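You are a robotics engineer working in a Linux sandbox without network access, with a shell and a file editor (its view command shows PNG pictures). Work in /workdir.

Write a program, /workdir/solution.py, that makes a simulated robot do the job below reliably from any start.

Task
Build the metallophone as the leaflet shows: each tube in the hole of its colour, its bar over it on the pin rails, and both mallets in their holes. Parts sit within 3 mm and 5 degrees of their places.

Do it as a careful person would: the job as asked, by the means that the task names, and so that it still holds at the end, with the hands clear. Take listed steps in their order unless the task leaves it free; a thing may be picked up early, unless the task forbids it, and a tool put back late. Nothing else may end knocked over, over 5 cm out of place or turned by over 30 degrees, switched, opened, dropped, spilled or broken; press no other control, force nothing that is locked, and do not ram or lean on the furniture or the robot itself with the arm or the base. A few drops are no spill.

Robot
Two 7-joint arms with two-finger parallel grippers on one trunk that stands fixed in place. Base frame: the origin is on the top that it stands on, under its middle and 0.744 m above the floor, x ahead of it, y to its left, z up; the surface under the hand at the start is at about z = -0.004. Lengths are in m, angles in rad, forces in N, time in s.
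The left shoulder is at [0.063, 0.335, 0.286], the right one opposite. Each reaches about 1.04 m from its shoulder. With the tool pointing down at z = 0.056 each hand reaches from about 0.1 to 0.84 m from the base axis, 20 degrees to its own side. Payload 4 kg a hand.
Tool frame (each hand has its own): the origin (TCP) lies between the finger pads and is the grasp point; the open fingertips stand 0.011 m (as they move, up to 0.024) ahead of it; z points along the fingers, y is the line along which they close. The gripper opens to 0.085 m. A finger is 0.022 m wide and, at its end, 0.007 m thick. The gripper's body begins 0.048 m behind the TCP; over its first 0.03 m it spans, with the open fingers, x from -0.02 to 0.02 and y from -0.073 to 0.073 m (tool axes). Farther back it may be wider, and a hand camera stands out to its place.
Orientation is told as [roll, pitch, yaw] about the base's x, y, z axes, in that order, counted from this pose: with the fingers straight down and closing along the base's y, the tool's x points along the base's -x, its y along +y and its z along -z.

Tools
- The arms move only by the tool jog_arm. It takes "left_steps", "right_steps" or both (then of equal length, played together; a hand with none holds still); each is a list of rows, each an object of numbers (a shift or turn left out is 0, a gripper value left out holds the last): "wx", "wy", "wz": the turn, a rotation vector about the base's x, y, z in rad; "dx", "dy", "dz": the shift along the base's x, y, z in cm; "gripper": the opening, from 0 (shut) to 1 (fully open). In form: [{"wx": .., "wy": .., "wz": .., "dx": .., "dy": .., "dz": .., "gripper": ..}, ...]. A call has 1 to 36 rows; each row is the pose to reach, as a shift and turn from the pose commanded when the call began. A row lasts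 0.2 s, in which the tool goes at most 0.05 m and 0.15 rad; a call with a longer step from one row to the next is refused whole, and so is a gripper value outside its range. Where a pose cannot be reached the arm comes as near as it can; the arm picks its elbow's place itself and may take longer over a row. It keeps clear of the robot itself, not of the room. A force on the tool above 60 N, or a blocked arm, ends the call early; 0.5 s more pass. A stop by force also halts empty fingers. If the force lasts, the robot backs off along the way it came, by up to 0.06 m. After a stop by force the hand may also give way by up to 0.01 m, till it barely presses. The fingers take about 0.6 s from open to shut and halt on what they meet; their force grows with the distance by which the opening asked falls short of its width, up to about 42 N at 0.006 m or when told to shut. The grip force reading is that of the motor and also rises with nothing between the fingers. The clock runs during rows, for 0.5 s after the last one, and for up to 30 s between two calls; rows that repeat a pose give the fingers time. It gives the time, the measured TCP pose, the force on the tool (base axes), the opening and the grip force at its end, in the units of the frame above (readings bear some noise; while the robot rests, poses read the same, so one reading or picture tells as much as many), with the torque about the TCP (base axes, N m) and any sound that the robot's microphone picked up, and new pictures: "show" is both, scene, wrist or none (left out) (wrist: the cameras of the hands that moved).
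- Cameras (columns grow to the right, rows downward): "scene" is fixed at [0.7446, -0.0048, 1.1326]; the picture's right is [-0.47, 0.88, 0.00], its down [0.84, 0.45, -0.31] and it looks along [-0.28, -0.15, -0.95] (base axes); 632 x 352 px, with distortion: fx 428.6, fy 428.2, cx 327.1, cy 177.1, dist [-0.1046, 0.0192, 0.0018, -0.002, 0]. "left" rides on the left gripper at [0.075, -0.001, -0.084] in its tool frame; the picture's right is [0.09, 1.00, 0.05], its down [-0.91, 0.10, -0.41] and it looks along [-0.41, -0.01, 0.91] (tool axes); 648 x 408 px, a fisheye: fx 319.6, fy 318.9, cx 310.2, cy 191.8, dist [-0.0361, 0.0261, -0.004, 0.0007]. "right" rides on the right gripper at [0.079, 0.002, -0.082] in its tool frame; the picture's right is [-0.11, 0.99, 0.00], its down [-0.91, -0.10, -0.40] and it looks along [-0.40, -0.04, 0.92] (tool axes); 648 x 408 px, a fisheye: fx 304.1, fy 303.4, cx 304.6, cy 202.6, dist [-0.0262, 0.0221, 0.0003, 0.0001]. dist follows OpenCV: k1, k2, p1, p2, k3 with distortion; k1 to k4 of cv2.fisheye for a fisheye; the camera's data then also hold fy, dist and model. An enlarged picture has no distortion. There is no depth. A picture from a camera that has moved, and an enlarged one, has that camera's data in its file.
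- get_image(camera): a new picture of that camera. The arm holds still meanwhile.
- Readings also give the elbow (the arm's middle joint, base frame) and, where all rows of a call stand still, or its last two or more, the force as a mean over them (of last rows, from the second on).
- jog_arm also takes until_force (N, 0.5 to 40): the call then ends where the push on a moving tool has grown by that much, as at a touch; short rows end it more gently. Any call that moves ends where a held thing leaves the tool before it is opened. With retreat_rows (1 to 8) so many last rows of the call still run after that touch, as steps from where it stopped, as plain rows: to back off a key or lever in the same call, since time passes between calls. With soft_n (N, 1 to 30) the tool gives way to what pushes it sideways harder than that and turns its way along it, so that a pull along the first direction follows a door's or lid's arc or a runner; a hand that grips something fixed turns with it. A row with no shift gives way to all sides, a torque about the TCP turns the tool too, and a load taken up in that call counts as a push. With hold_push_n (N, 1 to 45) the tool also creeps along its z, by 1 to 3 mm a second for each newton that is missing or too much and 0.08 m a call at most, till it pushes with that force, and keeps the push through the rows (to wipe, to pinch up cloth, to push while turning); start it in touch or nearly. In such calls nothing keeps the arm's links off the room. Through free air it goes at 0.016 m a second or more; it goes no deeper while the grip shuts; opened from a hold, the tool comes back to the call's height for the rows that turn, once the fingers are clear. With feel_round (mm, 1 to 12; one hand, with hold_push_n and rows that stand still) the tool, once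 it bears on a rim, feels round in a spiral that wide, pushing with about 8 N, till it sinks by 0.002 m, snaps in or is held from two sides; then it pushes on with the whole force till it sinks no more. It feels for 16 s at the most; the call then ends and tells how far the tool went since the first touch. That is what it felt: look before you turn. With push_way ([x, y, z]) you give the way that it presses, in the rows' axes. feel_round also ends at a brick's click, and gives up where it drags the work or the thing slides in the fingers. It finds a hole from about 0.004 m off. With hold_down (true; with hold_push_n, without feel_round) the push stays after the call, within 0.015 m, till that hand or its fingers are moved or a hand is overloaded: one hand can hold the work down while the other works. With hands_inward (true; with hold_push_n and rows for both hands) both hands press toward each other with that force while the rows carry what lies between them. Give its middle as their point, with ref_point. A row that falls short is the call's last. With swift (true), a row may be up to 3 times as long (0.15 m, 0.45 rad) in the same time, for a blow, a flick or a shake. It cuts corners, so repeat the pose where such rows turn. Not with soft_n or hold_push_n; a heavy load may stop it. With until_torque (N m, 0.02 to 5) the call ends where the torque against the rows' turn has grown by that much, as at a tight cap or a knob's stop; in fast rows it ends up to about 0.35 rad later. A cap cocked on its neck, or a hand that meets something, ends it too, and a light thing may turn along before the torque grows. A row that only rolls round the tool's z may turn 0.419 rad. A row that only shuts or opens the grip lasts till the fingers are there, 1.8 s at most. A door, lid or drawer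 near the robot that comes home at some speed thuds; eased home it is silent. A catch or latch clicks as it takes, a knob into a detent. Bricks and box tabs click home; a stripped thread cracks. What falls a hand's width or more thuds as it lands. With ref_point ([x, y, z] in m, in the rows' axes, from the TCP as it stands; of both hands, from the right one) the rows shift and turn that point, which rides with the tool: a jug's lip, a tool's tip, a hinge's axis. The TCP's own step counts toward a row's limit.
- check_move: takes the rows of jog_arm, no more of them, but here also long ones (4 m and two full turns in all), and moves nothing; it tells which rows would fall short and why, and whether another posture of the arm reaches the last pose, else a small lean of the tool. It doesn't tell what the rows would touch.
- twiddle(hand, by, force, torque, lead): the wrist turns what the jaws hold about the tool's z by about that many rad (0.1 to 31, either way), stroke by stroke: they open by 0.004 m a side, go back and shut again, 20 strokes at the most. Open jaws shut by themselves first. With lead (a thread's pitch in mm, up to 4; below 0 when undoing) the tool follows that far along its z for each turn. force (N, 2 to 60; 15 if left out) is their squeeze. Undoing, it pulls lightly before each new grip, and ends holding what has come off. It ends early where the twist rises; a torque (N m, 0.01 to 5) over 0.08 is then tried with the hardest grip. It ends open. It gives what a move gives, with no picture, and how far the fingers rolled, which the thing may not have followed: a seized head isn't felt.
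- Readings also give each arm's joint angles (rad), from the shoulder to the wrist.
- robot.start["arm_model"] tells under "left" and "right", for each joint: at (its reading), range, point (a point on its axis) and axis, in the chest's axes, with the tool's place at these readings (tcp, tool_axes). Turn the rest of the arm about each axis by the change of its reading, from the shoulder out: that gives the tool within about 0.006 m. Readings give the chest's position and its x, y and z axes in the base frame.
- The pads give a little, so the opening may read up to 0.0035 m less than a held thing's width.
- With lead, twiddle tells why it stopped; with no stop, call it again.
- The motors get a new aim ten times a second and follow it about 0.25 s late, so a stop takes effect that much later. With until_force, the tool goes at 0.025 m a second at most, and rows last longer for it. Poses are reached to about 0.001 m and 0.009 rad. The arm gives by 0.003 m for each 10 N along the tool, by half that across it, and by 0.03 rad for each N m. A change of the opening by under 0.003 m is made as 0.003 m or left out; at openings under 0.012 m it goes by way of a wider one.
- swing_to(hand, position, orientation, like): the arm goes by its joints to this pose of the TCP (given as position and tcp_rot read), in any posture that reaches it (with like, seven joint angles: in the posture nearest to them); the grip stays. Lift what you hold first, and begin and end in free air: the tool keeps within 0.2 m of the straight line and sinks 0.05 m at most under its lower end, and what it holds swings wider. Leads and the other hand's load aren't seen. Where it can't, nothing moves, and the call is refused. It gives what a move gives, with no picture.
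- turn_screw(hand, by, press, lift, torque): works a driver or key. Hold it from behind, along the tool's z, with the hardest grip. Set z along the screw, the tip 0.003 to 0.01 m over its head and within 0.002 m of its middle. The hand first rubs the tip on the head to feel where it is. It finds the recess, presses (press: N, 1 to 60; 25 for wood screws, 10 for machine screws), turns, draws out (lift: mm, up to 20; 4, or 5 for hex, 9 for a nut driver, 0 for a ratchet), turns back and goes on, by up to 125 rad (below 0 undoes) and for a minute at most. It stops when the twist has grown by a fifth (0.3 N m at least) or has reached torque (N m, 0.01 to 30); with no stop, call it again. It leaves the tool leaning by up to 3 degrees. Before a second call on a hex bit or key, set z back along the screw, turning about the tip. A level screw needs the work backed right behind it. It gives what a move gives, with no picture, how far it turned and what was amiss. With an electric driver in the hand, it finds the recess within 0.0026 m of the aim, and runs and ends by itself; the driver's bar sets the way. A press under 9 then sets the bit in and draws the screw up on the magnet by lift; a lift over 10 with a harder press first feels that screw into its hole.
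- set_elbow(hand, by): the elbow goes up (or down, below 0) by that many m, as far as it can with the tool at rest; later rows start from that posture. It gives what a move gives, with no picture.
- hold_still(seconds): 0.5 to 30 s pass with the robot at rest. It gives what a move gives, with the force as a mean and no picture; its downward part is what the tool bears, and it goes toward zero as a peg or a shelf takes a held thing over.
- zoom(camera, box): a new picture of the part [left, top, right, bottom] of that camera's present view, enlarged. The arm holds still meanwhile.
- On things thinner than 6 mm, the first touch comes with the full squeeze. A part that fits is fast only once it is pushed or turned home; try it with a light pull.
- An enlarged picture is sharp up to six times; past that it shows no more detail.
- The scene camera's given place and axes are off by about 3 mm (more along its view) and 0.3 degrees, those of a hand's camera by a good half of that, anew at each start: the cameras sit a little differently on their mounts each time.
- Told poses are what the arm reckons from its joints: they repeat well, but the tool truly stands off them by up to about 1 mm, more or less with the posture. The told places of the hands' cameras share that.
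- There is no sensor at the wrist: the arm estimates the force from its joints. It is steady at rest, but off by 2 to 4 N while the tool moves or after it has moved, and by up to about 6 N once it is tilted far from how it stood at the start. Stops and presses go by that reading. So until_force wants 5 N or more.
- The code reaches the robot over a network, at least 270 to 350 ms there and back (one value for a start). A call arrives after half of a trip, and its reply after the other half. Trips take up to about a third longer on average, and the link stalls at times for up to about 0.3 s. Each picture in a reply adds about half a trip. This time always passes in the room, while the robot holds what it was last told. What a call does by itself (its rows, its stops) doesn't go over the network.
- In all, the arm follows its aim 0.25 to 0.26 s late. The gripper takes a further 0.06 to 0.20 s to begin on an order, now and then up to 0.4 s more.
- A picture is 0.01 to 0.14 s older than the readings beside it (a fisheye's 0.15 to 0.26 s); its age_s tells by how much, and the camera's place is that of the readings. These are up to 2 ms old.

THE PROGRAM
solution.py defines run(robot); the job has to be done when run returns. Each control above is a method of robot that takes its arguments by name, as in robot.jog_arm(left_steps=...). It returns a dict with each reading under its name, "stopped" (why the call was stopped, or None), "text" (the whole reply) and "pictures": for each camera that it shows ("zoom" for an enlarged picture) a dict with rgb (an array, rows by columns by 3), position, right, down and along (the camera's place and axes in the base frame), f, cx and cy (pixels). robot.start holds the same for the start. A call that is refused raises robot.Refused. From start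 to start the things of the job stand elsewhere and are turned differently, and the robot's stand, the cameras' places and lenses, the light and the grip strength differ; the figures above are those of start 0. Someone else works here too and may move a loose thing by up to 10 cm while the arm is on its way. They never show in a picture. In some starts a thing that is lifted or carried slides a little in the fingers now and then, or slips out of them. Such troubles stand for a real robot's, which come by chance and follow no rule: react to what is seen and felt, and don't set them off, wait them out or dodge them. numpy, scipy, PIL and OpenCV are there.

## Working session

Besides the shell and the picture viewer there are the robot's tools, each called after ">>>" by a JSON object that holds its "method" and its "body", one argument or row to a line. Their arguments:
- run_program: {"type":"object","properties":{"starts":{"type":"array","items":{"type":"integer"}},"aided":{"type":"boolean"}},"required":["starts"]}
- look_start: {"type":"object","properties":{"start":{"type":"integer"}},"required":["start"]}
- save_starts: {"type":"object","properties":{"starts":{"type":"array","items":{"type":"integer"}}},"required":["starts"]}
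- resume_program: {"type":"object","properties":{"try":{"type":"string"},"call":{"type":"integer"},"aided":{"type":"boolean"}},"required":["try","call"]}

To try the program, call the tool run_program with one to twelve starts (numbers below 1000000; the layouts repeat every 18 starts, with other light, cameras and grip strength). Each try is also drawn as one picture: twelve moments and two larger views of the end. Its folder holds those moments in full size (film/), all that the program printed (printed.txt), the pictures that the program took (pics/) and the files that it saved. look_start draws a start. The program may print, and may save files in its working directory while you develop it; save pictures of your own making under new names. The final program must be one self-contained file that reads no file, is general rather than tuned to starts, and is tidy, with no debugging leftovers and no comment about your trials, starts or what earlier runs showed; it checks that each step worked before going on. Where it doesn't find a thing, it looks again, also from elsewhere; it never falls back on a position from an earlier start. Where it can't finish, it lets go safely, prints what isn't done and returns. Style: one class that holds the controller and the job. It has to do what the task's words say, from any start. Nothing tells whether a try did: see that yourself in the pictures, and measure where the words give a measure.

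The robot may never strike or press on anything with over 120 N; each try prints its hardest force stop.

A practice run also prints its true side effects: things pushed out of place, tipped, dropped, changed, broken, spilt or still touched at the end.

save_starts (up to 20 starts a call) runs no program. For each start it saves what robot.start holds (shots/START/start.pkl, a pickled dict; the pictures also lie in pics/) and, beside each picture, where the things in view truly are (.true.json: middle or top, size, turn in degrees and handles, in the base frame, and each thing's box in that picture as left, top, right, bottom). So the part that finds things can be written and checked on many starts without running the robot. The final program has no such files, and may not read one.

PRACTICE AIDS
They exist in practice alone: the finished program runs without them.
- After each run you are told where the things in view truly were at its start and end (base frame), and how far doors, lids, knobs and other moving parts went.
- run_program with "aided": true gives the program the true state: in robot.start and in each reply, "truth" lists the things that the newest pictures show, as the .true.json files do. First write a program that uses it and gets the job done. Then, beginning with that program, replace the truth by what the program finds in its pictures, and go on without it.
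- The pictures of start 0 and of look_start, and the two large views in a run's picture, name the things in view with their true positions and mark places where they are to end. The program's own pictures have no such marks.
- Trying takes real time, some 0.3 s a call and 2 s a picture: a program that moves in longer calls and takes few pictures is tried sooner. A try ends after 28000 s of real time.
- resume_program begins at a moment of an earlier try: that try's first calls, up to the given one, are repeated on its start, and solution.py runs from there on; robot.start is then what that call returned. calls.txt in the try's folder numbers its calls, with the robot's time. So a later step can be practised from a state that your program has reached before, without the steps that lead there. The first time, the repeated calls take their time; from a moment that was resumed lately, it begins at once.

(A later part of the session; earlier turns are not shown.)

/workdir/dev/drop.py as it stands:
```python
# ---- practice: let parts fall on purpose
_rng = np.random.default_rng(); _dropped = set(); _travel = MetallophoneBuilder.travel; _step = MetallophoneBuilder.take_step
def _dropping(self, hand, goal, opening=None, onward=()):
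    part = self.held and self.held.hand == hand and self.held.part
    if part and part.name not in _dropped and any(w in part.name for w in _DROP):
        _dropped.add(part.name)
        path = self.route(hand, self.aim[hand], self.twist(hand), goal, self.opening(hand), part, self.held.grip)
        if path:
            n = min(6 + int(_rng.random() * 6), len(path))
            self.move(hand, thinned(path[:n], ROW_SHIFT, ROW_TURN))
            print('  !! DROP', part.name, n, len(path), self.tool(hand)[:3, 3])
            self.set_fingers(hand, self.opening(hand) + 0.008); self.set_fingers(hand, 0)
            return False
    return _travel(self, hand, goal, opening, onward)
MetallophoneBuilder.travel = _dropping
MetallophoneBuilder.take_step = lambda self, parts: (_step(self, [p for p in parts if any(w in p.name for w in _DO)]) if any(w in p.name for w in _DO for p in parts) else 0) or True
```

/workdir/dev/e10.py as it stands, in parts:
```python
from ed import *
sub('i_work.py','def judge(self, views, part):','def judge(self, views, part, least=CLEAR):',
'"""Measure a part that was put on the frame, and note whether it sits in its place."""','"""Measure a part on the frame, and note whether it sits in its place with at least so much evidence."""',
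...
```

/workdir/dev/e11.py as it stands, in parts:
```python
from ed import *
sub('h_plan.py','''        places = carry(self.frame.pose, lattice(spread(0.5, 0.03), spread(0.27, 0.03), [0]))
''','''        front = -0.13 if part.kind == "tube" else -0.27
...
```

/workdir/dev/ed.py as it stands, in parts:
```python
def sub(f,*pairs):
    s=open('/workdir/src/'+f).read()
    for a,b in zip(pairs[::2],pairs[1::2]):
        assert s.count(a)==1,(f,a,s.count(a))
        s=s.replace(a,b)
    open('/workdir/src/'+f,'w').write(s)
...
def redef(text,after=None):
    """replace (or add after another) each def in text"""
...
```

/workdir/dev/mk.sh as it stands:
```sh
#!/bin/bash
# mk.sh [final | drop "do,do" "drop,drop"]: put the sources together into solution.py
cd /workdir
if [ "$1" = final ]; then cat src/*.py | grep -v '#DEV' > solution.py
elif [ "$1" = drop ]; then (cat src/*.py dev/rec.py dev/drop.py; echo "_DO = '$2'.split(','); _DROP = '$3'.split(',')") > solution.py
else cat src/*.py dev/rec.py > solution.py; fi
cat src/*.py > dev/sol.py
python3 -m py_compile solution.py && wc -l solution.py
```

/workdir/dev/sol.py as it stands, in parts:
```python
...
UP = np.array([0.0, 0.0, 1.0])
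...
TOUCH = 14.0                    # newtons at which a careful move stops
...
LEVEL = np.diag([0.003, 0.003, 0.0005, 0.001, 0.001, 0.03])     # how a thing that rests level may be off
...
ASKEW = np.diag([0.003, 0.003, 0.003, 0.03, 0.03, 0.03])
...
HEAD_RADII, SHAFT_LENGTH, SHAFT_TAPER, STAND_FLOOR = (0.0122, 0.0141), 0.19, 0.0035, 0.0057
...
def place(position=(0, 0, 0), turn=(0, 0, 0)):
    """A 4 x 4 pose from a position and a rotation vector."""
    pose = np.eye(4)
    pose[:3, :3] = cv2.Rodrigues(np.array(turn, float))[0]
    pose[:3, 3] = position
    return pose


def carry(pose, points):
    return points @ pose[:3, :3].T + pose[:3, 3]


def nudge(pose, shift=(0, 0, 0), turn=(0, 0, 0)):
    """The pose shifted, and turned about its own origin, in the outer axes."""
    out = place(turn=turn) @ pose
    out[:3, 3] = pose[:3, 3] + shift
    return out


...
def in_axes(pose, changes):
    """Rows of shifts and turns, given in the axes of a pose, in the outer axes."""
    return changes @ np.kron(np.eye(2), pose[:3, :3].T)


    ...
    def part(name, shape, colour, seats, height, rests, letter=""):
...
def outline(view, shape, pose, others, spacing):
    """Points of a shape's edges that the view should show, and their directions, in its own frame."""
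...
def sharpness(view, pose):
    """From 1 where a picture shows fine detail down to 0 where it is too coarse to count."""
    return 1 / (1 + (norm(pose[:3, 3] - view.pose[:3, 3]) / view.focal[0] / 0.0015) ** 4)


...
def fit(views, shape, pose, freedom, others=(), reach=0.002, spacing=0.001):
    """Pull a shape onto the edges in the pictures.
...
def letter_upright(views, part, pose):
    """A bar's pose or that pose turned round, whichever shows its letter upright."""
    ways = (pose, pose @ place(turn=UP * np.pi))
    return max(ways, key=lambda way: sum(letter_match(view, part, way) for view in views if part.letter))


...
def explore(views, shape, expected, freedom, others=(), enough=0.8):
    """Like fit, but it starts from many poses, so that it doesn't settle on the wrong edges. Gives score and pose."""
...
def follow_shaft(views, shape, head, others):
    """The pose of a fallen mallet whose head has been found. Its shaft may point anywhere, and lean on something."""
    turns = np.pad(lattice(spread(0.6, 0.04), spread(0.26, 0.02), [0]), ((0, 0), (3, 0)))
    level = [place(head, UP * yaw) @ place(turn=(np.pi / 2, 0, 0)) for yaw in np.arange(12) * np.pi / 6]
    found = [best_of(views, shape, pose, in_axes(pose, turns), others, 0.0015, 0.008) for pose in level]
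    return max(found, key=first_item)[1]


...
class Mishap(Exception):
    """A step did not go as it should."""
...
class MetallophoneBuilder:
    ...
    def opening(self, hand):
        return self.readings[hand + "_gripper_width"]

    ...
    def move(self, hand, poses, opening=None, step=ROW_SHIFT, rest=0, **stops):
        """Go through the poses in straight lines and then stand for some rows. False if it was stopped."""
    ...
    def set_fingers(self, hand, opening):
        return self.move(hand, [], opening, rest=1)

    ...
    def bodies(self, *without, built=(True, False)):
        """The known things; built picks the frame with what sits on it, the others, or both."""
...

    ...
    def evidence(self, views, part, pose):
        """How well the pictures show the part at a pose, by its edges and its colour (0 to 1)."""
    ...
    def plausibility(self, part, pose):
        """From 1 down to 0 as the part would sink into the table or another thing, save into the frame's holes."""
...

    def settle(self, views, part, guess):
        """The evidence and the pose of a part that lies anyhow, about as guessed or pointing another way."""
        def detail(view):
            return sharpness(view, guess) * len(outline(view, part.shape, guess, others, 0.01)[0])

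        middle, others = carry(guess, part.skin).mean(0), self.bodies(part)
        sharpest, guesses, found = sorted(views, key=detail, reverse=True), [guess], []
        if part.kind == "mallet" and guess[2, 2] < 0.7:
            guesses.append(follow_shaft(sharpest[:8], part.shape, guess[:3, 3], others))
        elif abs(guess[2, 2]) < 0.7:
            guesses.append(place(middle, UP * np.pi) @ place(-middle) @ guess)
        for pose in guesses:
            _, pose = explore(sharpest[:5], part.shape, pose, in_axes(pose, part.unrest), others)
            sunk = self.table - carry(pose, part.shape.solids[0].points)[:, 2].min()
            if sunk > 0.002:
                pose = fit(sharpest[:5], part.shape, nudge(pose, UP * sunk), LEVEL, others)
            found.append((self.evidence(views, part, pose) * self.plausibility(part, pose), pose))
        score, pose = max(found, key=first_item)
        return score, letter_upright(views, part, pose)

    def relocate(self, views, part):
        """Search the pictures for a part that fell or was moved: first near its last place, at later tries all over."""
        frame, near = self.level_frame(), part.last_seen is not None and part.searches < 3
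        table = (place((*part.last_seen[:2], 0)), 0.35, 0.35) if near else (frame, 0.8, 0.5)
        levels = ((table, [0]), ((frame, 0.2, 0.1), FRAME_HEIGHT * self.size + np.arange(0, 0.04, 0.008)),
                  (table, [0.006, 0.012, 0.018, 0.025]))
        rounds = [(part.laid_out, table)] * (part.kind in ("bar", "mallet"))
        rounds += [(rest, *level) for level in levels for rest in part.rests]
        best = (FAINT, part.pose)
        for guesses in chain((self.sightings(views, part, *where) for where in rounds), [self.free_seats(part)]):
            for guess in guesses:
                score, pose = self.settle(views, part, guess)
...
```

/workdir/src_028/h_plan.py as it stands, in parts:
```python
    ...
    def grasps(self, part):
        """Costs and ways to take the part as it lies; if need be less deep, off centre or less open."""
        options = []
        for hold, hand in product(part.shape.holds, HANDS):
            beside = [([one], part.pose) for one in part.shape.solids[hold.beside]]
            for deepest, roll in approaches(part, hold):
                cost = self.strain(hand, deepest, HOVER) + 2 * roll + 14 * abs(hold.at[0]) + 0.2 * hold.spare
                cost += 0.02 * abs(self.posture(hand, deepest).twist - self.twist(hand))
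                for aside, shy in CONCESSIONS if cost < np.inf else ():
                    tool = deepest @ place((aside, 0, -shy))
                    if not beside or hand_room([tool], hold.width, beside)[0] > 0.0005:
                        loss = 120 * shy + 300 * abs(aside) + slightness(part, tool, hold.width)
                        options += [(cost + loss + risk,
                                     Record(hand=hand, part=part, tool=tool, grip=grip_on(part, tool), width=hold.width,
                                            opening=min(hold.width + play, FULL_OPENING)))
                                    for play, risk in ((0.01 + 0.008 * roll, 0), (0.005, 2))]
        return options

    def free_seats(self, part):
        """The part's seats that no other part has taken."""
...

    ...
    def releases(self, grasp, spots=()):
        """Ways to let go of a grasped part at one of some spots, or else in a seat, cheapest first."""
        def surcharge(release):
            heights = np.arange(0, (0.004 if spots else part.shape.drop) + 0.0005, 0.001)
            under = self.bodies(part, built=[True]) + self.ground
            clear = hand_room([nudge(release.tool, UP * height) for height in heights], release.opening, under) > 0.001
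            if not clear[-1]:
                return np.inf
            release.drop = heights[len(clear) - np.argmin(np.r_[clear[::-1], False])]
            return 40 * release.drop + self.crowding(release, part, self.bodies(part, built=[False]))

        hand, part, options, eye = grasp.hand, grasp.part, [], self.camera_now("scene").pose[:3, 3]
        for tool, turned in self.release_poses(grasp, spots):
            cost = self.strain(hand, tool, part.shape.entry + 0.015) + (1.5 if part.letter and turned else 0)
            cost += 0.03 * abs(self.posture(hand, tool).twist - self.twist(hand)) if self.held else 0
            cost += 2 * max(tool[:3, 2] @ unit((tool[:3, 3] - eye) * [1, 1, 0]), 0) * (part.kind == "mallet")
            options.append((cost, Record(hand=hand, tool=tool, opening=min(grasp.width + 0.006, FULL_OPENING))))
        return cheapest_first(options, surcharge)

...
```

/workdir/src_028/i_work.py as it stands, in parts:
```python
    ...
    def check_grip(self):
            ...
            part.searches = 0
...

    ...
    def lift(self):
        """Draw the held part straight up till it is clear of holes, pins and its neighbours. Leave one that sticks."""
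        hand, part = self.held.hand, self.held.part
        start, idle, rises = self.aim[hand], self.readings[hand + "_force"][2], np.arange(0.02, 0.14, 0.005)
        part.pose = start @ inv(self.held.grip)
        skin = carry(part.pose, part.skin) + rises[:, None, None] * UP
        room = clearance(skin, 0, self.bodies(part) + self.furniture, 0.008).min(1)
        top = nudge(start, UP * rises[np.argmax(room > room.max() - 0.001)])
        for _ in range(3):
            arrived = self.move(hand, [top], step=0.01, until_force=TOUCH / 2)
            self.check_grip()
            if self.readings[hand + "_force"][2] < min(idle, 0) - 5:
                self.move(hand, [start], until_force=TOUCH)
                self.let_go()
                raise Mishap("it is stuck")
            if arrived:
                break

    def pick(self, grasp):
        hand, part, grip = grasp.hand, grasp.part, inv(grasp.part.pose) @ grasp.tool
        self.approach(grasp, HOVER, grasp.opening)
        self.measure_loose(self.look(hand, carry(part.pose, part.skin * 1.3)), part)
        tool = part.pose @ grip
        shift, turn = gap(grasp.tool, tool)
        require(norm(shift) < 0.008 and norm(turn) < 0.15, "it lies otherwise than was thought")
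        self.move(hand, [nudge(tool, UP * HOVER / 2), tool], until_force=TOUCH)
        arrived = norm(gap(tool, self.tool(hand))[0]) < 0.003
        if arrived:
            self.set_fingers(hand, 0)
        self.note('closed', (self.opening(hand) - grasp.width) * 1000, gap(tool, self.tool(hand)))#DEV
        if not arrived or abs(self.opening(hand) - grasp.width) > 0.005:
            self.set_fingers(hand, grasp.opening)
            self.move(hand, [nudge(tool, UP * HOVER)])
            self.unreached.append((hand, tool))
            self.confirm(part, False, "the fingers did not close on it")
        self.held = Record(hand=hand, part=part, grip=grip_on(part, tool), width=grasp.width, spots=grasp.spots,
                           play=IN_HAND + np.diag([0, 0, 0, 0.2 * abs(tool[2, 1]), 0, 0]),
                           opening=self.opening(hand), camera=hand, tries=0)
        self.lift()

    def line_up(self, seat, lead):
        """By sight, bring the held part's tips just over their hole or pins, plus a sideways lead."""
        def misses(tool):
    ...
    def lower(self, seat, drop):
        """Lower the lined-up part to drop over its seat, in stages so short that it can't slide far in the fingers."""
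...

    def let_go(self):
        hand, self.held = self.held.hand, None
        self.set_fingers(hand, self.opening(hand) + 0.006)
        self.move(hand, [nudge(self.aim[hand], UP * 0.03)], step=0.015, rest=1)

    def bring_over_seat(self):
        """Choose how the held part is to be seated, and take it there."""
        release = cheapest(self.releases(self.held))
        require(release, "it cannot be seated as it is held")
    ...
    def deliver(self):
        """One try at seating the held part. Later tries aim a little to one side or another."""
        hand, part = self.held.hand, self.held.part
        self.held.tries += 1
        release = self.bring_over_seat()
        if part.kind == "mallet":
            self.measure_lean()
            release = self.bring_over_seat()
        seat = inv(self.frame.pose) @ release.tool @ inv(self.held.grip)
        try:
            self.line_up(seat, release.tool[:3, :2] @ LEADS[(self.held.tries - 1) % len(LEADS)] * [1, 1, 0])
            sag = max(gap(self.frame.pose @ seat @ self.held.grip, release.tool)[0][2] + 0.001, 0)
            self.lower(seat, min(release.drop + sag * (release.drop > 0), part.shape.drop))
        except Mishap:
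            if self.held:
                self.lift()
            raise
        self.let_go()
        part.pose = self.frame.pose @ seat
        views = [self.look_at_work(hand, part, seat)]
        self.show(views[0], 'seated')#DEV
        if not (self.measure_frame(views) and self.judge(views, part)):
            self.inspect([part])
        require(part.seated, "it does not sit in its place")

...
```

```bash
cd /workdir/dev && cat t74.py k.py; cat ../src/d_vision.py | sed -n 1,186p
```

```text
# bars: evidence of the free fit against the fit without roll
from k import *
import os
for f in sorted(glob.glob('/workdir/runs/02[1-8]*/keep_*_examine.pkl')):
    label=pickle.load(open(f,'rb'))[0]
    if 'bar' not in label: continue
    d=f.split('/')[-2];n,st,k=int(d[:3]),int(d.split('start')[1]),int(f.split('keep_')[1][:4])
    try: b,views=kept(n,st,k,'examine')
    except Exception as e: print(f,e);continue
    p=b.P[label[8:]];s,pose=b.settle(views,p,p.pose)
    flat=fit(views,p.shape,pose@place(turn=(-np.arcsin(pose[2,1]),0,0)),in_axes(pose,ASKEW*[1,1,1,0.1,1,1]),b.bodies(p))
    print(n,st,k,p.name,'roll %.2f pitch %.2f ev %.2f | flat %.2f x %.2f'%(pose[2,1],pose[2,0],s,b.evidence(views,p,flat),b.plausibility(p,flat)),(gap(pose,flat)[0]*1000).round(1),'z %.1f'%((flat[2,3]-b.table)*1000))
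# kept(run,start,call): builder and views as kept by the recorder
from ov import *
import time,io,contextlib
MetallophoneBuilder.show=MetallophoneBuilder.keep=lambda*a:0
MetallophoneBuilder.note=lambda s,w,sc,c:print('   %s %.2f'%(w,sc),(c[0]*1000).round(1),(c[1]*1000).round())
def kept(n,st,k,what='*'):
    run=rundir(n,st);f=min(f for f in glob.glob(f'{run}/keep_*_{what}.pkl') if int(f.split('keep_')[1][:4])>=k);k=int(f.split('keep_')[1][:4])
    label,state,cams,vs=pickle.load(open(f,'rb'));r=Replay(run);b=MetallophoneBuilder(Record(start=r.start,log=[]));arms=b.arms;vars(b).update(state);b.arms=arms
    for c,(e,bal) in cams.items(): b.cameras[c].error,b.cameras[c].balance=e,bal
    for e in r.log[:k]:
        if isinstance(e[2],dict): b.readings.update(e[2])
    for p,q in zip(b.parts,make_parts(b.size)):
        vars(p).update({a:v for a,v in vars(q).items() if a not in vars(p) or a not in('pose','score','seated','seat','disturbed','last_seen','doubted','searches')})
    views=[]
    for call,cam,pose,mask,bal in vs:
        v=make_view(list(r.reply(call)['pictures'].values())[0],cam);v.pose=pose;v.balance=bal;v.mask=np.unpackbits(mask)[:v.mask.size].reshape(v.mask.shape);views.append(v)
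    b.P={p.name:p for p in b.parts};b.label=label;b.call=k
    return b,views
def quiet(): return contextlib.redirect_stdout(io.StringIO())
# ---------------------------------------------------------------- pictures

def make_view(picture, camera):
    """A picture with its lens and its pose; mask is false where it shows nothing of the room."""
    pose = place(picture["position"])
    axes = np.c_[picture["right"], picture["down"], picture["along"]]
    pose[:3, :3] = Rotation.from_matrix(axes).as_matrix()
    rgb = np.asarray(picture["rgb"], np.float32)
    void = cv2.morphologyEx((rgb.max(2) < 1).astype(np.uint8), cv2.MORPH_OPEN, np.ones((5, 5)))
    labels = cv2.connectedComponents(np.pad(void, 1, constant_values=1))[1]
    mask = cv2.erode((labels != labels[0, 0]).astype(np.uint8), np.ones((11, 11)))[1:-1, 1:-1].copy()
    gain = 110 / max(float(np.percentile(rgb.mean(2), 75)), 25)
    return Record(camera=camera, rgb=rgb * gain, gain=gain, mask=mask,
                  told=pose, pose=pose, fisheye=picture.get("model") == "fisheye",
                  focal=np.array([picture["f"], picture.get("fy", picture["f"])]),
                  middle=np.array([picture["cx"], picture["cy"]]) - 0.5,
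                  dist=np.r_[picture.get("dist", []), np.zeros(5)], fields={})


def project(view, points):
    """Pixel places of points; those far outside the lens's field get a place off the picture."""
    x, y, z = np.moveaxis((points - view.pose[:3, 3]) @ view.pose[:3, :3], -1, 0)
    k, off_axis = view.dist, np.hypot(x, y) + 1e-9
    if view.fisheye:
        angle = np.arctan2(off_axis, z)
        square, valid = angle * angle, angle < 1.25
        gain = angle * (1 + square * (k[0] + square * (k[1] + square * (k[2] + square * k[3])))) / off_axis
        u, v = x * gain, y * gain
    else:
        valid = z > 0.7 * off_axis
        x, y = x / np.where(valid, z, 1), y / np.where(valid, z, 1)
        square = x * x + y * y
        gain = 1 + square * (k[0] + square * (k[1] + square * k[4]))
        u = x * gain + 2 * k[2] * x * y + k[3] * (square + 2 * x * x)
        v = y * gain + 2 * k[3] * x * y + k[2] * (square + 2 * y * y)
    return np.where(valid[..., None], np.stack([u, v], -1) * view.focal + view.middle, -999.0)


def sample(image, pixels, how=cv2.INTER_LINEAR):
    """The image at the given places; zero outside of it."""
    flat = pixels.reshape(-1, 2).astype(np.float32)
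    rows = np.pad(flat, ((0, 1024 - len(flat) % 1024), (0, 0))).reshape(-1, 1024, 2)
    values = cv2.remap(image, rows, None, how).reshape(-1, *image.shape[2:])
    return values[:len(flat)].reshape(pixels.shape[:-1] + image.shape[2:])


def in_sight(view, points):
    return sample(view.mask, project(view, points), cv2.INTER_NEAREST) > 0


def edge_field(rgb, blur):
    """Edge directions as vectors of the doubled angle; their length nears 1 at a clear edge."""
    smooth = cv2.GaussianBlur(rgb, (0, 0), blur) * np.float32(2.5 * np.hypot(blur, 0.8))
    across, down = (cv2.Scharr(smooth, -1, *order, scale=1 / 32) for order in ((1, 0), (0, 1)))
    xx, yy, xy = (np.einsum("ijk,ijk->ij", a, b) for a, b in ((across, across), (down, down), (across, down)))
    return np.dstack([xx - yy, 2 * xy]) / (xx + yy + EDGE_CONTRAST ** 2)[..., None]


def field_of(view, blur):
    """The view's edge field for about this blur. Only the last few are kept, for they are large."""
    blur = 2 ** (round(2 * np.log2(max(blur, 0.7))) / 2)
    field = view.fields.pop(blur) if blur in view.fields else edge_field(view.rgb, blur)
    view.fields = dict([*view.fields.items(), (blur, field)][-2:])
    return field


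def doubled(ways):
    """What edge_field holds on edges that run along these unit vectors."""
    return np.stack([ways[..., 1] ** 2 - ways[..., 0] ** 2, -2 * ways[..., 0] * ways[..., 1]], -1)


def outline(view, shape, pose, others, spacing):
    """Points of a shape's edges that the view should show, and their directions, in its own frame."""
    eye = view.pose[:3, 3]
    loops = [silhouette(one, carry(inv(pose), eye)) for one in shape.drawn] + shape.marks
    points, ways = map(np.vstack, zip(*(along_loop(loop, spacing) for loop in loops)))
    keep = np.flatnonzero(in_sight(view, carry(pose, points)))
    keep = keep[~hidden(carry(pose, points[keep]), eye, [(shape.solids, pose)], -0.00005)]
    keep = keep[~hidden(carry(pose, points[keep]), eye, others, 0.0007)]
    return points[keep], ways[keep]


def edge_support(view, points, ways, poses, slack):
    """How well an edge shows at each of a shape's points (-1 to 1), give or take the slack, for some like poses."""
    field = field_of(view, slack * view.focal[0] / norm(poses[0, :3, 3] - view.pose[:3, 3]))
    here, ahead = (project(view, at @ poses[:, :3, :3].transpose(0, 2, 1) + poses[:, None, :3, 3])
                   for at in (points, points + 1e-4 * ways))
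    return (sample(field, here) * doubled(unit(ahead - here))).sum(-1)


def agreement(views, shape, poses, others=(), slack=0.0, spacing=0.002):
    """For each of some like poses, how well the shape's edges show (0 to 1)."""
    total, count = np.zeros(len(poses)), 0
    for view in views:
        points, ways = outline(view, shape, poses[len(poses) // 2], others, spacing)
        if len(points) >= 8:
            total += np.concatenate([edge_support(view, points, ways, some, slack).sum(1)
                                     for some in np.array_split(poses, len(poses) // 500 + 1)])
            count += len(points)
    return total / max(count, 16)


def completeness(views, shape, pose, axis, others):
    """Like agreement, but low unless the edges along, aslant and across one of the shape's axes all show."""
    totals, counts = np.zeros(3), np.zeros(3)
    for view in views:
        points, ways = outline(view, shape, pose, others, 0.002)
        if len(points) >= 8:
            groups, trust = np.digitize(abs(ways[:, axis]), [0.2, 0.95]), sharpness(view, pose)
            totals += trust * np.bincount(groups, edge_support(view, points, ways, pose[None], 0.0004)[0], 3)
            counts += trust * np.bincount(groups, minlength=3)
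    overall = totals.sum() / max(counts.sum(), 16)
    return np.cbrt(((totals + 3 * overall) / (counts + 3)).clip(0).prod())


def sharpness(view, pose):
    """From 1 where a picture shows fine detail down to 0 where it is too coarse to count."""
    return 1 / (1 + (norm(pose[:3, 3] - view.pose[:3, 3]) / view.focal[0] / 0.0015) ** 4)


def nearest_edges(view, points, ways, reach):
    """Search across each expected edge. Gives the pixel found, the normal, metres a pixel and a weight."""
    pixels = project(view, points)
    runs = unit(project(view, points + 1e-4 * ways) - pixels)
    normals = runs[:, ::-1] * [1, -1]
    size = norm(points - view.pose[:3, 3], axis=1) / view.focal[0]
    span = np.maximum(reach / size, 1.5)
    steps = spread(span.max() + 3, 0.5)
    lines = pixels[:, None] + steps[:, None] * normals[:, None]
    profile = sum(sample(view.rgb, lines + side * runs[:, None]) for side in (-1.2, 0, 1.2)) / 3
    slope = 7 * norm(gaussian_filter1d(profile, 1.8, axis=1, order=1, mode="nearest"), axis=2)
    slope *= sample(view.mask, lines, cv2.INTER_NEAREST)
    before, here, after = slope[:, :-2], slope[:, 1:-1], slope[:, 2:]
    offset = abs(steps[1:-1]) / span[:, None]
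    merit = here / np.hypot(here, 4 * EDGE_CONTRAST) * (1 - 0.5 * offset ** 2)
    merit *= (here >= before) & (here > after) & (before * after > 0) & (offset <= 1)
    best = np.arange(len(points)), merit.argmax(1)
    fine = 0.25 * (after - before)[best] / ((2 * here - before - after)[best] + 1e-6)
    found = pixels + (steps[1:-1][best[1]] + fine.clip(-0.5, 0.5))[:, None] * normals
    weight = here[best] ** 2 / (here[best] ** 2 + EDGE_CONTRAST ** 2) * (merit[best] > 0)
    return found, normals, size, weight


def fit(views, shape, pose, freedom, others=(), reach=0.002, spacing=0.001):
    """Pull a shape onto the edges in the pictures.

    Each row of freedom is a shift and a turn by which the pose may well be wrong.
    """
    def posed(amounts):
        change = amounts @ freedom
        return nudge(pose, change[:3], change[3:])

    def misses(amounts):
        trial = posed(amounts)
        return np.concatenate([((project(view, carry(trial, points)) - found) * normals).sum(1)
                               for view, points, found, normals, _, _ in matches])

    amounts = np.zeros(len(freedom))
    for share in (1, 0.7, 0.45, 0.3, 0.2):
        matches, now = [], posed(amounts)
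        for view in views:
            points, ways = outline(view, shape, now, others, spacing)
            if len(points) >= 8:
                edges = nearest_edges(view, carry(now, points), ways @ now[:3, :3].T, reach * share)
                matches.append((view, points, *edges))
        if not matches:
            break
        sizes, weights = (np.concatenate([match[at] for match in matches]) for at in (4, 5))
        usual = np.maximum(0.35 * reach * share / sizes, 0.5)
        for _ in range(4):
            miss = misses(amounts)
            slopes = np.stack([misses(amounts + 0.01 * step) - miss for step in np.eye(len(amounts))], 1) / 0.01
            pull = slopes.T * weights / (usual ** 2 + miss ** 2) * min(1, 25 / len(miss))
            amounts -= np.linalg.solve(pull @ slopes + np.eye(len(amounts)), pull @ miss + amounts)
    return posed(amounts)


def mask_out(view, spheres):
    rays = unit(spheres[:, :3] - view.pose[:3, 3])
    first = unit(np.cross(rays, view.pose[:3, 0]))
    discs = circle(1, corners=12)[:, :2] @ np.stack([first, np.cross(rays, first)], 1)
    for rim in project(view, spheres[:, None, :3] + discs * spheres[:, None, 3:]):
        if rim.min() > -999:
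            cv2.fillConvexPoly(view.mask, rim.round().astype(np.int32), 0)
```

```bash
cd /workdir/dev && cat > /tmp/e.py <<'E'
from ed import *
sub('i_work.py','''        for _ in range(3):
            arrived = self.move(hand, [top], step=0.01, until_force=TOUCH / 2)
            self.check_grip()
            if self.readings[hand + "_force"][2] < min(idle, 0) - 5:
                self.move(hand, [start], until_force=TOUCH)
                self.let_go()
                raise Mishap("it is stuck")
            if arrived:
                break
''','''        for _ in range(4):
            self.move(hand, [top], step=0.01, until_force=TOUCH / 2)
            self.check_grip()
            if self.readings[hand + "_force"][2] < min(idle, 0) - 5:
                break
            if not self.readings["stopped"]:
                return
        self.move(hand, [start], until_force=TOUCH)
        self.let_go()
        raise Mishap("it is stuck")
''',
'''                           opening=self.opening(hand), camera=hand, tries=0)
        self.lift()
''','''                           opening=self.opening(hand), camera=hand, tries=0)
        if part.kind == "mallet":
            self.straighten()
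        self.lift()
''',
'''            self.lower(seat, min(release.drop + sag * (release.drop > 0), part.shape.drop))
''','''            self.lower(seat, max(min(release.drop + sag * (release.drop > 0), part.shape.drop), release.drop))
''')
redef('''
    def straighten(self):
        """Set the held mallet upright if it leans in one of the frame's holes, where it would jam."""
        pose = self.held.part.pose
        for shift, _ in (gap(pose, seat) for seat in self.free_seats(self.held.part)):
            if norm(shift) < 0.015:
                upright = nudge(pose, shift * [1, 1, 0], np.cross(pose[:3, 2], UP))
                self.move(self.held.hand, [upright @ self.held.grip], step=0.002, until_force=TOUCH / 2)
''','approach')
redef('''
    def let_go(self):
        """Open the fingers a little and draw them away: upwards, or back from a mallet's shaft."""
        hand, by_shaft = self.held.hand, self.held.part.kind == "mallet" and self.held.width < HEAD_RADII[0]
        away, self.held = -0.04 * self.aim[hand][:3, 2] if by_shaft else 0.03 * UP, None
        self.set_fingers(hand, self.opening(hand) + 0.006)
        self.move(hand, [nudge(self.aim[hand], away)], step=0.015, rest=1)
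''')
sub('h_plan.py','''        """Ways to let go of a grasped part at one of some spots, or else in a seat, cheapest first."""
        def surcharge(release):
            heights = np.arange(0, (0.004 if spots else part.shape.drop) + 0.0005, 0.001)
''','''        """Ways to let go of a grasped part at one of some spots, or else in a seat, cheapest first.

        Where the fingers can't go all the way down, the part slides the rest; a little farther if it is held askew.
        """
        def surcharge(release):
            planned, utmost = (0.004, 0.01) if spots else (part.shape.drop, part.shape.drop + 0.002)
            heights = np.arange(0, (utmost if self.held else planned) + 0.0005, 0.001)
''')
redef('''
    def settle(self, views, part, guess):
        """The evidence and the pose of a part that lies anyhow, about as guessed or pointing another way.

        A bar's roll shows poorly, so it is taken to be none unless the pictures speak against that.
        """
        def detail(view):
            return sharpness(view, guess) * len(outline(view, part.shape, guess, others, 0.01)[0])

        def rated(pose):
            return self.evidence(views, part, pose) * self.plausibility(part, pose), pose

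        middle, others = carry(guess, part.skin).mean(0), self.bodies(part)
        sharpest, guesses, found = sorted(views, key=detail, reverse=True), [guess], []
        if part.kind == "mallet" and guess[2, 2] < 0.7:
            guesses.append(follow_shaft(sharpest[:8], part.shape, guess[:3, 3], others))
        elif abs(guess[2, 2]) < 0.7:
            guesses.append(place(middle, UP * np.pi) @ place(-middle) @ guess)
        for pose in guesses:
            _, pose = explore(sharpest[:5], part.shape, pose, in_axes(pose, part.unrest), others)
            sunk = self.table - carry(pose, part.shape.solids[0].points)[:, 2].min()
            if sunk > 0.002:
                pose = fit(sharpest[:5], part.shape, nudge(pose, UP * sunk), LEVEL, others)
            found.append(rated(pose))
        score, pose = max(found, key=first_item)
        if part.kind == "bar" and abs(pose[2, 1]) < 0.3:
            flat = pose @ place(turn=(-pose[2, 1], 0, 0))
            flat = fit(sharpest[:5], part.shape, flat, in_axes(flat, ASKEW * [1, 1, 1, 0.1, 1, 1]), others)
            score, pose = max((score - 0.012, pose), rated(flat), key=first_item)
        return score, letter_upright(views, part, pose)
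''')
E
PYTHONPATH=. python3 /tmp/e.py && ./mk.sh && (time python3 smoke.py 27 142) 2>&1 | tail -5
```

```text
1994 solution.py
559 560 The metallophone is built.

real	2m42.980s
user	2m46.441s
sys	0m0.619s
```

```bash
cd /workdir && cp -r src src_029 && dev/mk.sh drop "mallet" "mallet"
```

```text
2011 solution.py
```

>>> {"method": "run_program", "body": {
  "starts": [164,165,168,174,175,176,161,153]
}}

```text
start 164: the program ran to its end; ended at 1187 s after 560 calls; force stops 0; side effects: none; picture: runs/029_start164/film.png
truly, at the start (base frame, m): red resonator tube middle [0.33, -0.065, 0.037], turned 74.0 degrees; red tone bar middle [0.562, -0.075, 0.011], turned -2.0 degrees; orange resonator tube middle [0.27, 0.593, 0.032], turned 92.0 degrees; orange tone bar middle [0.512, 0.661, 0.011], turned 177.0 degrees; yellow resonator tube middle [0.328, -0.128, 0.028], turned 51.0 degrees; yellow tone bar middle [0.507, -0.068, 0.011], turned -10.0 degrees; green resonator tube middle [0.135, 0.625, 0.026], turned 133.0 degrees; green tone bar middle [0.345, 0.605, 0.011], turned 15.0 degrees; teal resonator tube middle [0.179, 0.424, 0.023], turned 65.0 degrees; teal tone bar middle [0.456, 0.642, 0.011], turned 4.0 degrees; blue resonator tube middle [0.311, 0.012, 0.02], turned 64.0 degrees; blue tone bar middle [0.627, -0.082, 0.011], turned 2.0 degrees; purple resonator tube middle [0.189, 0.524, 0.017], turned 110.0 degrees; purple tone bar middle [0.394, 0.622, 0.011], turned -172.0 degrees; pink resonator tube middle [0.359, -0.195, 0.016], turned 71.0 degrees; pink tone bar middle [0.445, -0.058, 0.011], turned -174.0 degrees
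truly, at the end (base frame, m): red resonator tube middle [0.33, -0.065, 0.037], turned 74.0 degrees; red tone bar middle [0.562, -0.075, 0.011], turned -2.0 degrees; orange resonator tube middle [0.27, 0.593, 0.032], turned 92.0 degrees; orange tone bar middle [0.512, 0.661, 0.011], turned 177.0 degrees; yellow resonator tube middle [0.328, -0.128, 0.028], turned 51.0 degrees; yellow tone bar middle [0.507, -0.068, 0.011], turned -10.0 degrees; green resonator tube middle [0.135, 0.625, 0.026], turned 133.0 degrees; green tone bar middle [0.345, 0.605, 0.011], turned 15.0 degrees; teal resonator tube middle [0.179, 0.424, 0.023], turned 65.0 degrees; teal tone bar middle [0.456, 0.642, 0.011], turned 4.0 degrees; blue resonator tube middle [0.311, 0.012, 0.02], turned 64.0 degrees; blue tone bar middle [0.627, -0.082, 0.011], turned 2.0 degrees; purple resonator tube middle [0.189, 0.524, 0.017], turned 110.0 degrees; purple tone bar middle [0.394, 0.622, 0.011], turned -172.0 degrees; pink resonator tube middle [0.359, -0.195, 0.016], turned 71.0 degrees; pink tone bar middle [0.445, -0.058, 0.011], turned -174.0 degrees

start 165: the program ran to its end; ended at 643 s after 337 calls; force stops 0; side effects: none; picture: runs/029_start165/film.png
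truly, at the start (base frame, m): red resonator tube middle [0.25, 0.364, 0.033], turned 80.0 degrees; red tone bar middle [0.603, 0.461, 0.008], turned -47.0 degrees; orange resonator tube middle [0.338, -0.091, 0.029], turned 50.0 degrees; orange tone bar middle [0.464, -0.163, 0.008], turned -8.0 degrees; yellow resonator tube middle [0.34, -0.248, 0.025], turned 93.0 degrees; yellow tone bar middle [0.481, 0.563, 0.008], turned -34.0 degrees; green resonator tube middle [0.312, -0.129, 0.023], turned 115.0 degrees; green tone bar middle [0.522, 0.529, 0.008], turned -28.0 degrees; teal resonator tube middle [0.342, -0.182, 0.02], turned 84.0 degrees; teal tone bar middle [0.574, -0.173, 0.008], turned 179.0 degrees; blue resonator tube middle [0.312, 0.354, 0.017], turned 89.0 degrees; blue tone bar middle [0.517, -0.163, 0.008], turned 171.0 degrees; purple resonator tube middle [0.368, 0.489, 0.014], turned 93.0 degrees; purple tone bar middle [0.559, 0.494, 0.008], turned -34.0 degrees; pink resonator tube middle [0.275, 0.539, 0.013], turned 76.0 degrees; pink tone bar middle [0.415, -0.16, 0.008], turned -14.0 degrees
truly, at the end (base frame, m): red resonator tube middle [0.25, 0.364, 0.033], turned 80.0 degrees; red tone bar middle [0.603, 0.461, 0.008], turned -47.0 degrees; orange resonator tube middle [0.338, -0.091, 0.029], turned 50.0 degrees; orange tone bar middle [0.464, -0.163, 0.008], turned -8.0 degrees; yellow resonator tube middle [0.34, -0.248, 0.025], turned 93.0 degrees; yellow tone bar middle [0.481, 0.563, 0.008], turned -34.0 degrees; green resonator tube middle [0.312, -0.129, 0.023], turned 115.0 degrees; green tone bar middle [0.522, 0.529, 0.008], turned -28.0 degrees; teal resonator tube middle [0.342, -0.182, 0.02], turned 84.0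 degrees; teal tone bar middle [0.574, -0.173, 0.008], turned 179.0 degrees; blue resonator tube middle [0.312, 0.354, 0.017], turned 89.0 degrees; blue tone bar middle [0.517, -0.163, 0.008], turned 171.0 degrees; purple resonator tube middle [0.368, 0.489, 0.014], turned 93.0 degrees; purple tone bar middle [0.559, 0.494, 0.008], turned -34.0 degrees; pink resonator tube middle [0.275, 0.539, 0.013], turned 76.0 degrees; pink tone bar middle [0.415, -0.16, 0.008], turned -14.0 degrees

start 168: the program ran to its end; ended at 1912 s after 890 calls; force stops 0; side effects: none; picture: runs/029_start168/film.png
truly, at the start (base frame, m): red resonator tube middle [0.59, -0.448, 0.03], turned 176.0 degrees; red tone bar middle [0.221, 0.108, 0.006], turned -139.0 degrees; orange resonator tube middle [0.698, -0.488, 0.026], turned 138.0 degrees; orange tone bar middle [0.336, 0.216, 0.006], turned -144.0 degrees; yellow resonator tube middle [0.085, 0.03, 0.022], turned -180.0 degrees; yellow tone bar middle [0.719, -0.338, 0.006], turned -164.0 degrees; green resonator tube middle [0.485, -0.383, 0.02], turned 135.0 degrees; green tone bar middle [0.815, -0.29, 0.006], turned 25.0 degrees; teal resonator tube middle [0.121, -0.058, 0.017], turned 132.0 degrees; teal tone bar middle [0.302, 0.181, 0.006], turned -141.0 degrees; blue resonator tube middle [0.073, 0.147, 0.014], turned 154.0 degrees; blue tone bar middle [0.767, -0.314, 0.006], turned -158.0 degrees; purple resonator tube middle [0.643, -0.262, 0.011], turned 150.0 degrees; purple tone bar middle [0.262, 0.142, 0.006], turned 32.0 degrees; pink resonator tube middle [0.215, -0.016, 0.01], turned 139.0 degrees; pink tone bar middle [0.672, -0.368, 0.006], turned -167.0 degrees
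truly, at the end (base frame, m): red resonator tube middle [0.59, -0.448, 0.03], turned 176.0 degrees; red tone bar middle [0.222, 0.108, 0.006], turned -139.0 degrees; orange resonator tube middle [0.698, -0.488, 0.026], turned 138.0 degrees; orange tone bar middle [0.336, 0.216, 0.006], turned -144.0 degrees; yellow resonator tube middle [0.085, 0.03, 0.022], turned -180.0 degrees; yellow tone bar middle [0.719, -0.338, 0.006], turned -164.0 degrees; green resonator tube middle [0.485, -0.383, 0.02], turned 135.0 degrees; green tone bar middle [0.815, -0.29, 0.006], turned 25.0 degrees; teal resonator tube middle [0.121, -0.058, 0.017], turned 132.0 degrees; teal tone bar middle [0.302, 0.181, 0.006], turned -141.0 degrees; blue resonator tube middle [0.073, 0.147, 0.014], turned 154.0 degrees; blue tone bar middle [0.767, -0.314, 0.006], turned -158.0 degrees; purple resonator tube middle [0.643, -0.262, 0.011], turned 150.0 degrees; purple tone bar middle [0.262, 0.142, 0.006], turned 32.0 degrees; pink resonator tube middle [0.198, 0.014, 0.004], turned 60.0 degrees; pink tone bar middle [0.672, -0.368, 0.006], turned -167.0 degrees

start 174: the program ran to its end; ended at 588 s after 314 calls; force stops 0; side effects: none; picture: runs/029_start174/film.png
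truly, at the start (base frame, m): red resonator tube middle [0.096, 0.008, 0.034], turned 151.0 degrees; red tone bar middle [0.211, 0.054, 0.009], turned -126.0 degrees; orange resonator tube middle [0.174, -0.117, 0.03], turned 124.0 degrees; orange tone bar middle [0.719, -0.329, 0.009], turned 60.0 degrees; yellow resonator tube middle [0.113, -0.123, 0.026], turned 162.0 degrees; yellow tone bar middle [0.294, 0.199, 0.009], turned -131.0 degrees; green resonator tube middle [0.224, -0.173, 0.024], turned 142.0 degrees; green tone bar middle [0.747, -0.283, 0.009], turned 67.0 degrees; teal resonator tube middle [0.467, -0.367, 0.021], turned 128.0 degrees; teal tone bar middle [0.776, -0.238, 0.009], turned 63.0 degrees; blue resonator tube middle [0.496, -0.435, 0.018], turned 150.0 degrees; blue tone bar middle [0.687, -0.384, 0.009], turned -112.0 degrees; purple resonator tube middle [0.593, -0.37, 0.015], turned 89.0 degrees; purple tone bar middle [0.238, 0.102, 0.009], turned 52.0 degrees; pink resonator tube middle [0.58, -0.475, 0.014], turned 107.0 degrees; pink tone bar middle [0.265, 0.154, 0.009], turned 50.0 degrees
truly, at the end (base frame, m): red resonator tube middle [0.096, 0.008, 0.034], turned 151.0 degrees; red tone bar middle [0.211, 0.054, 0.009], turned -126.0 degrees; orange resonator tube middle [0.174, -0.117, 0.03], turned 124.0 degrees; orange tone bar middle [0.719, -0.329, 0.009], turned 60.0 degrees; yellow resonator tube middle [0.113, -0.123, 0.026], turned 162.0 degrees; yellow tone bar middle [0.294, 0.199, 0.009], turned -131.0 degrees; green resonator tube middle [0.224, -0.173, 0.024], turned 142.0 degrees; green tone bar middle [0.747, -0.283, 0.009], turned 67.0 degrees; teal resonator tube middle [0.467, -0.367, 0.021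], turned 128.0 degrees; teal tone bar middle [0.776, -0.238, 0.009], turned 63.0 degrees; blue resonator tube middle [0.496, -0.435, 0.018], turned 150.0 degrees; blue tone bar middle [0.687, -0.384, 0.009], turned -112.0 degrees; purple resonator tube middle [0.593, -0.37, 0.015], turned 89.0 degrees; purple tone bar middle [0.238, 0.102, 0.009], turned 52.0 degrees; pink resonator tube middle [0.58, -0.475, 0.014], turned 107.0 degrees; pink tone bar middle [0.265, 0.154, 0.009], turned 50.0 degrees

start 175: the program ran to its end; ended at 711 s after 358 calls; force stops 0; side effects: none; picture: runs/029_start175/film.png
truly, at the start (base frame, m): red resonator tube middle [0.649, -0.363, 0.036], turned 130.0 degrees; red tone bar middle [0.705, -0.473, 0.011], turned -145.0 degrees; orange resonator tube middle [0.24, 0.026, 0.031], turned 157.0 degrees; orange tone bar middle [0.266, 0.088, 0.011], turned 28.0 degrees; yellow resonator tube middle [0.523, -0.419, 0.028], turned 123.0 degrees; yellow tone bar middle [0.805, -0.41, 0.011], turned 28.0 degrees; green resonator tube middle [0.188, 0.185, 0.026], turned 103.0 degrees; green tone bar middle [0.393, 0.195, 0.011], turned -140.0 degrees; teal resonator tube middle [0.572, -0.512, 0.023], turned 175.0 degrees; teal tone bar middle [0.356, 0.159, 0.011], turned -136.0 degrees; blue resonator tube middle [0.158, 0.017, 0.02], turned 118.0 degrees; blue tone bar middle [0.757, -0.441, 0.011], turned -150.0 degrees; purple resonator tube middle [0.276, -0.049, 0.017], turned 123.0 degrees; purple tone bar middle [0.31, 0.123, 0.011], turned -137.0 degrees; pink resonator tube middle [0.587, -0.589, 0.016], turned 129.0 degrees; pink tone bar middle [0.658, -0.506, 0.011], turned 24.0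 degrees
truly, at the end (base frame, m): red resonator tube middle [0.649, -0.363, 0.036], turned 130.0 degrees; red tone bar middle [0.705, -0.473, 0.011], turned -145.0 degrees; orange resonator tube middle [0.24, 0.026, 0.031], turned 157.0 degrees; orange tone bar middle [0.266, 0.088, 0.011], turned 28.0 degrees; yellow resonator tube middle [0.523, -0.419, 0.028], turned 123.0 degrees; yellow tone bar middle [0.805, -0.41, 0.011], turned 28.0 degrees; green resonator tube middle [0.188, 0.185, 0.026], turned 103.0 degrees; green tone bar middle [0.393, 0.195, 0.011], turned -140.0 degrees; teal resonator tube middle [0.572, -0.512, 0.023], turned 175.0 degrees; teal tone bar middle [0.356, 0.159, 0.011], turned -136.0 degrees; blue resonator tube middle [0.158, 0.017, 0.02], turned 118.0 degrees; blue tone bar middle [0.757, -0.441, 0.011], turned -150.0 degrees; purple resonator tube middle [0.276, -0.049, 0.017], turned 123.0 degrees; purple tone bar middle [0.31, 0.123, 0.011], turned -137.0 degrees; pink resonator tube middle [0.587, -0.589, 0.016], turned 129.0 degrees; pink tone bar middle [0.658, -0.506, 0.011], turned 24.0 degrees

start 176: the program ran to its end; ended at 974 s after 527 calls; force stops 0; side effects: none; picture: runs/029_start176/film.png
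truly, at the start (base frame, m): red resonator tube middle [0.592, -0.381, 0.035], turned 130.0 degrees; red tone bar middle [0.728, -0.227, 0.009], turned 40.0 degrees; orange resonator tube middle [0.151, -0.057, 0.03], turned 134.0 degrees; orange tone bar middle [0.76, -0.189, 0.009], turned 36.0 degrees; yellow resonator tube middle [0.551, -0.36, 0.026], turned 116.0 degrees; yellow tone bar middle [0.256, 0.258, 0.009], turned 48.0 degrees; green resonator tube middle [0.185, -0.126, 0.024], turned 145.0 degrees; green tone bar middle [0.155, 0.135, 0.009], turned 55.0 degrees; teal resonator tube middle [0.093, 0.053, 0.021], turned 126.0 degrees; teal tone bar middle [0.805, -0.152, 0.009], turned -142.0 degrees; blue resonator tube middle [0.806, -0.358, 0.018], turned 96.0 degrees; blue tone bar middle [0.194, 0.181, 0.009], turned 52.0 degrees; purple resonator tube middle [0.682, -0.387, 0.015], turned 170.0 degrees; purple tone bar middle [0.226, 0.223, 0.009], turned 53.0 degrees; pink resonator tube middle [0.021, 0.081, 0.014], turned 123.0 degrees; pink tone bar middle [0.686, -0.269, 0.009], turned 31.0 degrees
truly, at the end (base frame, m): red resonator tube middle [0.592, -0.381, 0.035], turned 130.0 degrees; red tone bar middle [0.728, -0.227, 0.009], turned 40.0 degrees; orange resonator tube middle [0.151, -0.057, 0.03], turned 134.0 degrees; orange tone bar middle [0.76, -0.189, 0.009], turned 36.0 degrees; yellow resonator tube middle [0.551, -0.36, 0.026], turned 116.0 degrees; yellow tone bar middle [0.256, 0.258, 0.009], turned 48.0 degrees; green resonator tube middle [0.185, -0.126, 0.024], turned 145.0 degrees; green tone bar middle [0.155, 0.135, 0.009], turned 55.0 degrees; teal resonator tube middle [0.093, 0.053, 0.021], turned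 126.0 degrees; teal tone bar middle [0.805, -0.152, 0.009], turned -142.0 degrees; blue resonator tube middle [0.806, -0.358, 0.018], turned 96.0 degrees; blue tone bar middle [0.194, 0.181, 0.009], turned 52.0 degrees; purple resonator tube middle [0.682, -0.387, 0.015], turned 170.0 degrees; purple tone bar middle [0.226, 0.223, 0.009], turned 53.0 degrees; pink resonator tube middle [0.021, 0.081, 0.014], turned 123.0 degrees; pink tone bar middle [0.686, -0.269, 0.009], turned 31.0 degrees

start 161: the program ran to its end; ended at 1021 s after 507 calls; force stops 0; side effects: none; picture: runs/029_start161/film.png
truly, at the start (base frame, m): red resonator tube middle [0.796, -0.375, 0.033], turned 147.0 degrees; red tone bar middle [0.315, 0.228, 0.011], turned 65.0 degrees; orange resonator tube middle [0.7, -0.36, 0.029], turned 167.0 degrees; orange tone bar middle [0.772, -0.229, 0.011], turned 39.0 degrees; yellow resonator tube middle [0.191, 0.038, 0.025], turned 128.0 degrees; yellow tone bar middle [0.251, 0.078, 0.011], turned 56.0 degrees; green resonator tube middle [0.361, 0.05, 0.023], turned 150.0 degrees; green tone bar middle [0.269, 0.123, 0.011], turned -120.0 degrees; teal resonator tube middle [0.2, -0.099, 0.021], turned 138.0 degrees; teal tone bar middle [0.815, -0.202, 0.011], turned -135.0 degrees; blue resonator tube middle [0.66, -0.293, 0.018], turned 136.0 degrees; blue tone bar middle [0.861, -0.171, 0.011], turned -142.0 degrees; purple resonator tube middle [0.76, -0.423, 0.015], turned 161.0 degrees; purple tone bar middle [0.292, 0.177, 0.011], turned 61.0 degrees; pink resonator tube middle [0.13, -0.033, 0.014], turned 142.0 degrees; pink tone bar middle [0.722, -0.268, 0.011], turned -136.0 degrees
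truly, at the end (base frame, m): red resonator tube middle [0.796, -0.375, 0.033], turned 147.0 degrees; red tone bar middle [0.315, 0.228, 0.011], turned 65.0 degrees; orange resonator tube middle [0.7, -0.36, 0.029], turned 167.0 degrees; orange tone bar middle [0.772, -0.229, 0.011], turned 39.0 degrees; yellow resonator tube middle [0.191, 0.038, 0.025], turned 128.0 degrees; yellow tone bar middle [0.251, 0.078, 0.011], turned 56.0 degrees; green resonator tube middle [0.361, 0.05, 0.023], turned 150.0 degrees; green tone bar middle [0.269, 0.123, 0.011], turned -120.0 degrees; teal resonator tube middle [0.2, -0.099, 0.021], turned 138.0 degrees; teal tone bar middle [0.815, -0.202, 0.011], turned -135.0 degrees; blue resonator tube middle [0.66, -0.293, 0.018], turned 136.0 degrees; blue tone bar middle [0.861, -0.171, 0.011], turned -142.0 degrees; purple resonator tube middle [0.76, -0.423, 0.015], turned 161.0 degrees; purple tone bar middle [0.292, 0.177, 0.011], turned 61.0 degrees; pink resonator tube middle [0.13, -0.033, 0.014], turned 142.0 degrees; pink tone bar middle [0.722, -0.268, 0.011], turned -136.0 degrees

start 153: the program ran to its end; ended at 1781 s after 887 calls; force stops 0; side effects: none; picture: runs/029_start153/film.png
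truly, at the start (base frame, m): red resonator tube middle [0.116, -0.051, 0.041], turned 109.0 degrees; red tone bar middle [0.328, 0.151, 0.013], turned -147.0 degrees; orange resonator tube middle [0.105, 0.085, 0.036], turned 100.0 degrees; orange tone bar middle [0.649, -0.469, 0.013], turned 21.0 degrees; yellow resonator tube middle [0.529, -0.661, 0.032], turned 88.0 degrees; yellow tone bar middle [0.189, 0.059, 0.013], turned 34.0 degrees; green resonator tube middle [0.06, -0.062, 0.03], turned 125.0 degrees; green tone bar middle [0.708, -0.458, 0.013], turned 23.0 degrees; teal resonator tube middle [0.469, -0.603, 0.027], turned 106.0 degrees; teal tone bar middle [0.277, 0.115, 0.013], turned -139.0 degrees; blue resonator tube middle [0.395, -0.553, 0.024], turned 84.0 degrees; blue tone bar middle [0.237, 0.086, 0.013], turned -145.0 degrees; purple resonator tube middle [0.253, -0.039, 0.021], turned 107.0 degrees; purple tone bar middle [0.595, -0.491, 0.013], turned 17.0 degrees; pink resonator tube middle [0.468, -0.501, 0.02], turned 125.0 degrees; pink tone bar middle [0.539, -0.5, 0.013], turned -153.0 degrees
truly, at the end (base frame, m): red resonator tube middle [0.116, -0.051, 0.041], turned 109.0 degrees; red tone bar middle [0.328, 0.151, 0.013], turned -147.0 degrees; orange resonator tube middle [0.105, 0.085, 0.036], turned 100.0 degrees; orange tone bar middle [0.649, -0.469, 0.013], turned 21.0 degrees; yellow resonator tube middle [0.529, -0.661, 0.032], turned 88.0 degrees; yellow tone bar middle [0.189, 0.059, 0.013], turned 34.0 degrees; green resonator tube middle [0.06, -0.062, 0.03], turned 125.0 degrees; green tone bar middle [0.708, -0.458, 0.013], turned 23.0 degrees; teal resonator tube middle [0.469, -0.603, 0.027],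 turned 106.0 degrees; teal tone bar middle [0.277, 0.115, 0.013], turned -139.0 degrees; blue resonator tube middle [0.395, -0.553, 0.024], turned 84.0 degrees; blue tone bar middle [0.237, 0.086, 0.013], turned -145.0 degrees; purple resonator tube middle [0.253, -0.039, 0.021], turned 107.0 degrees; purple tone bar middle [0.595, -0.491, 0.013], turned 17.0 degrees; pink resonator tube middle [0.468, -0.501, 0.02], turned 125.0 degrees; pink tone bar middle [0.539, -0.5, 0.013], turned -153.0 degrees
```

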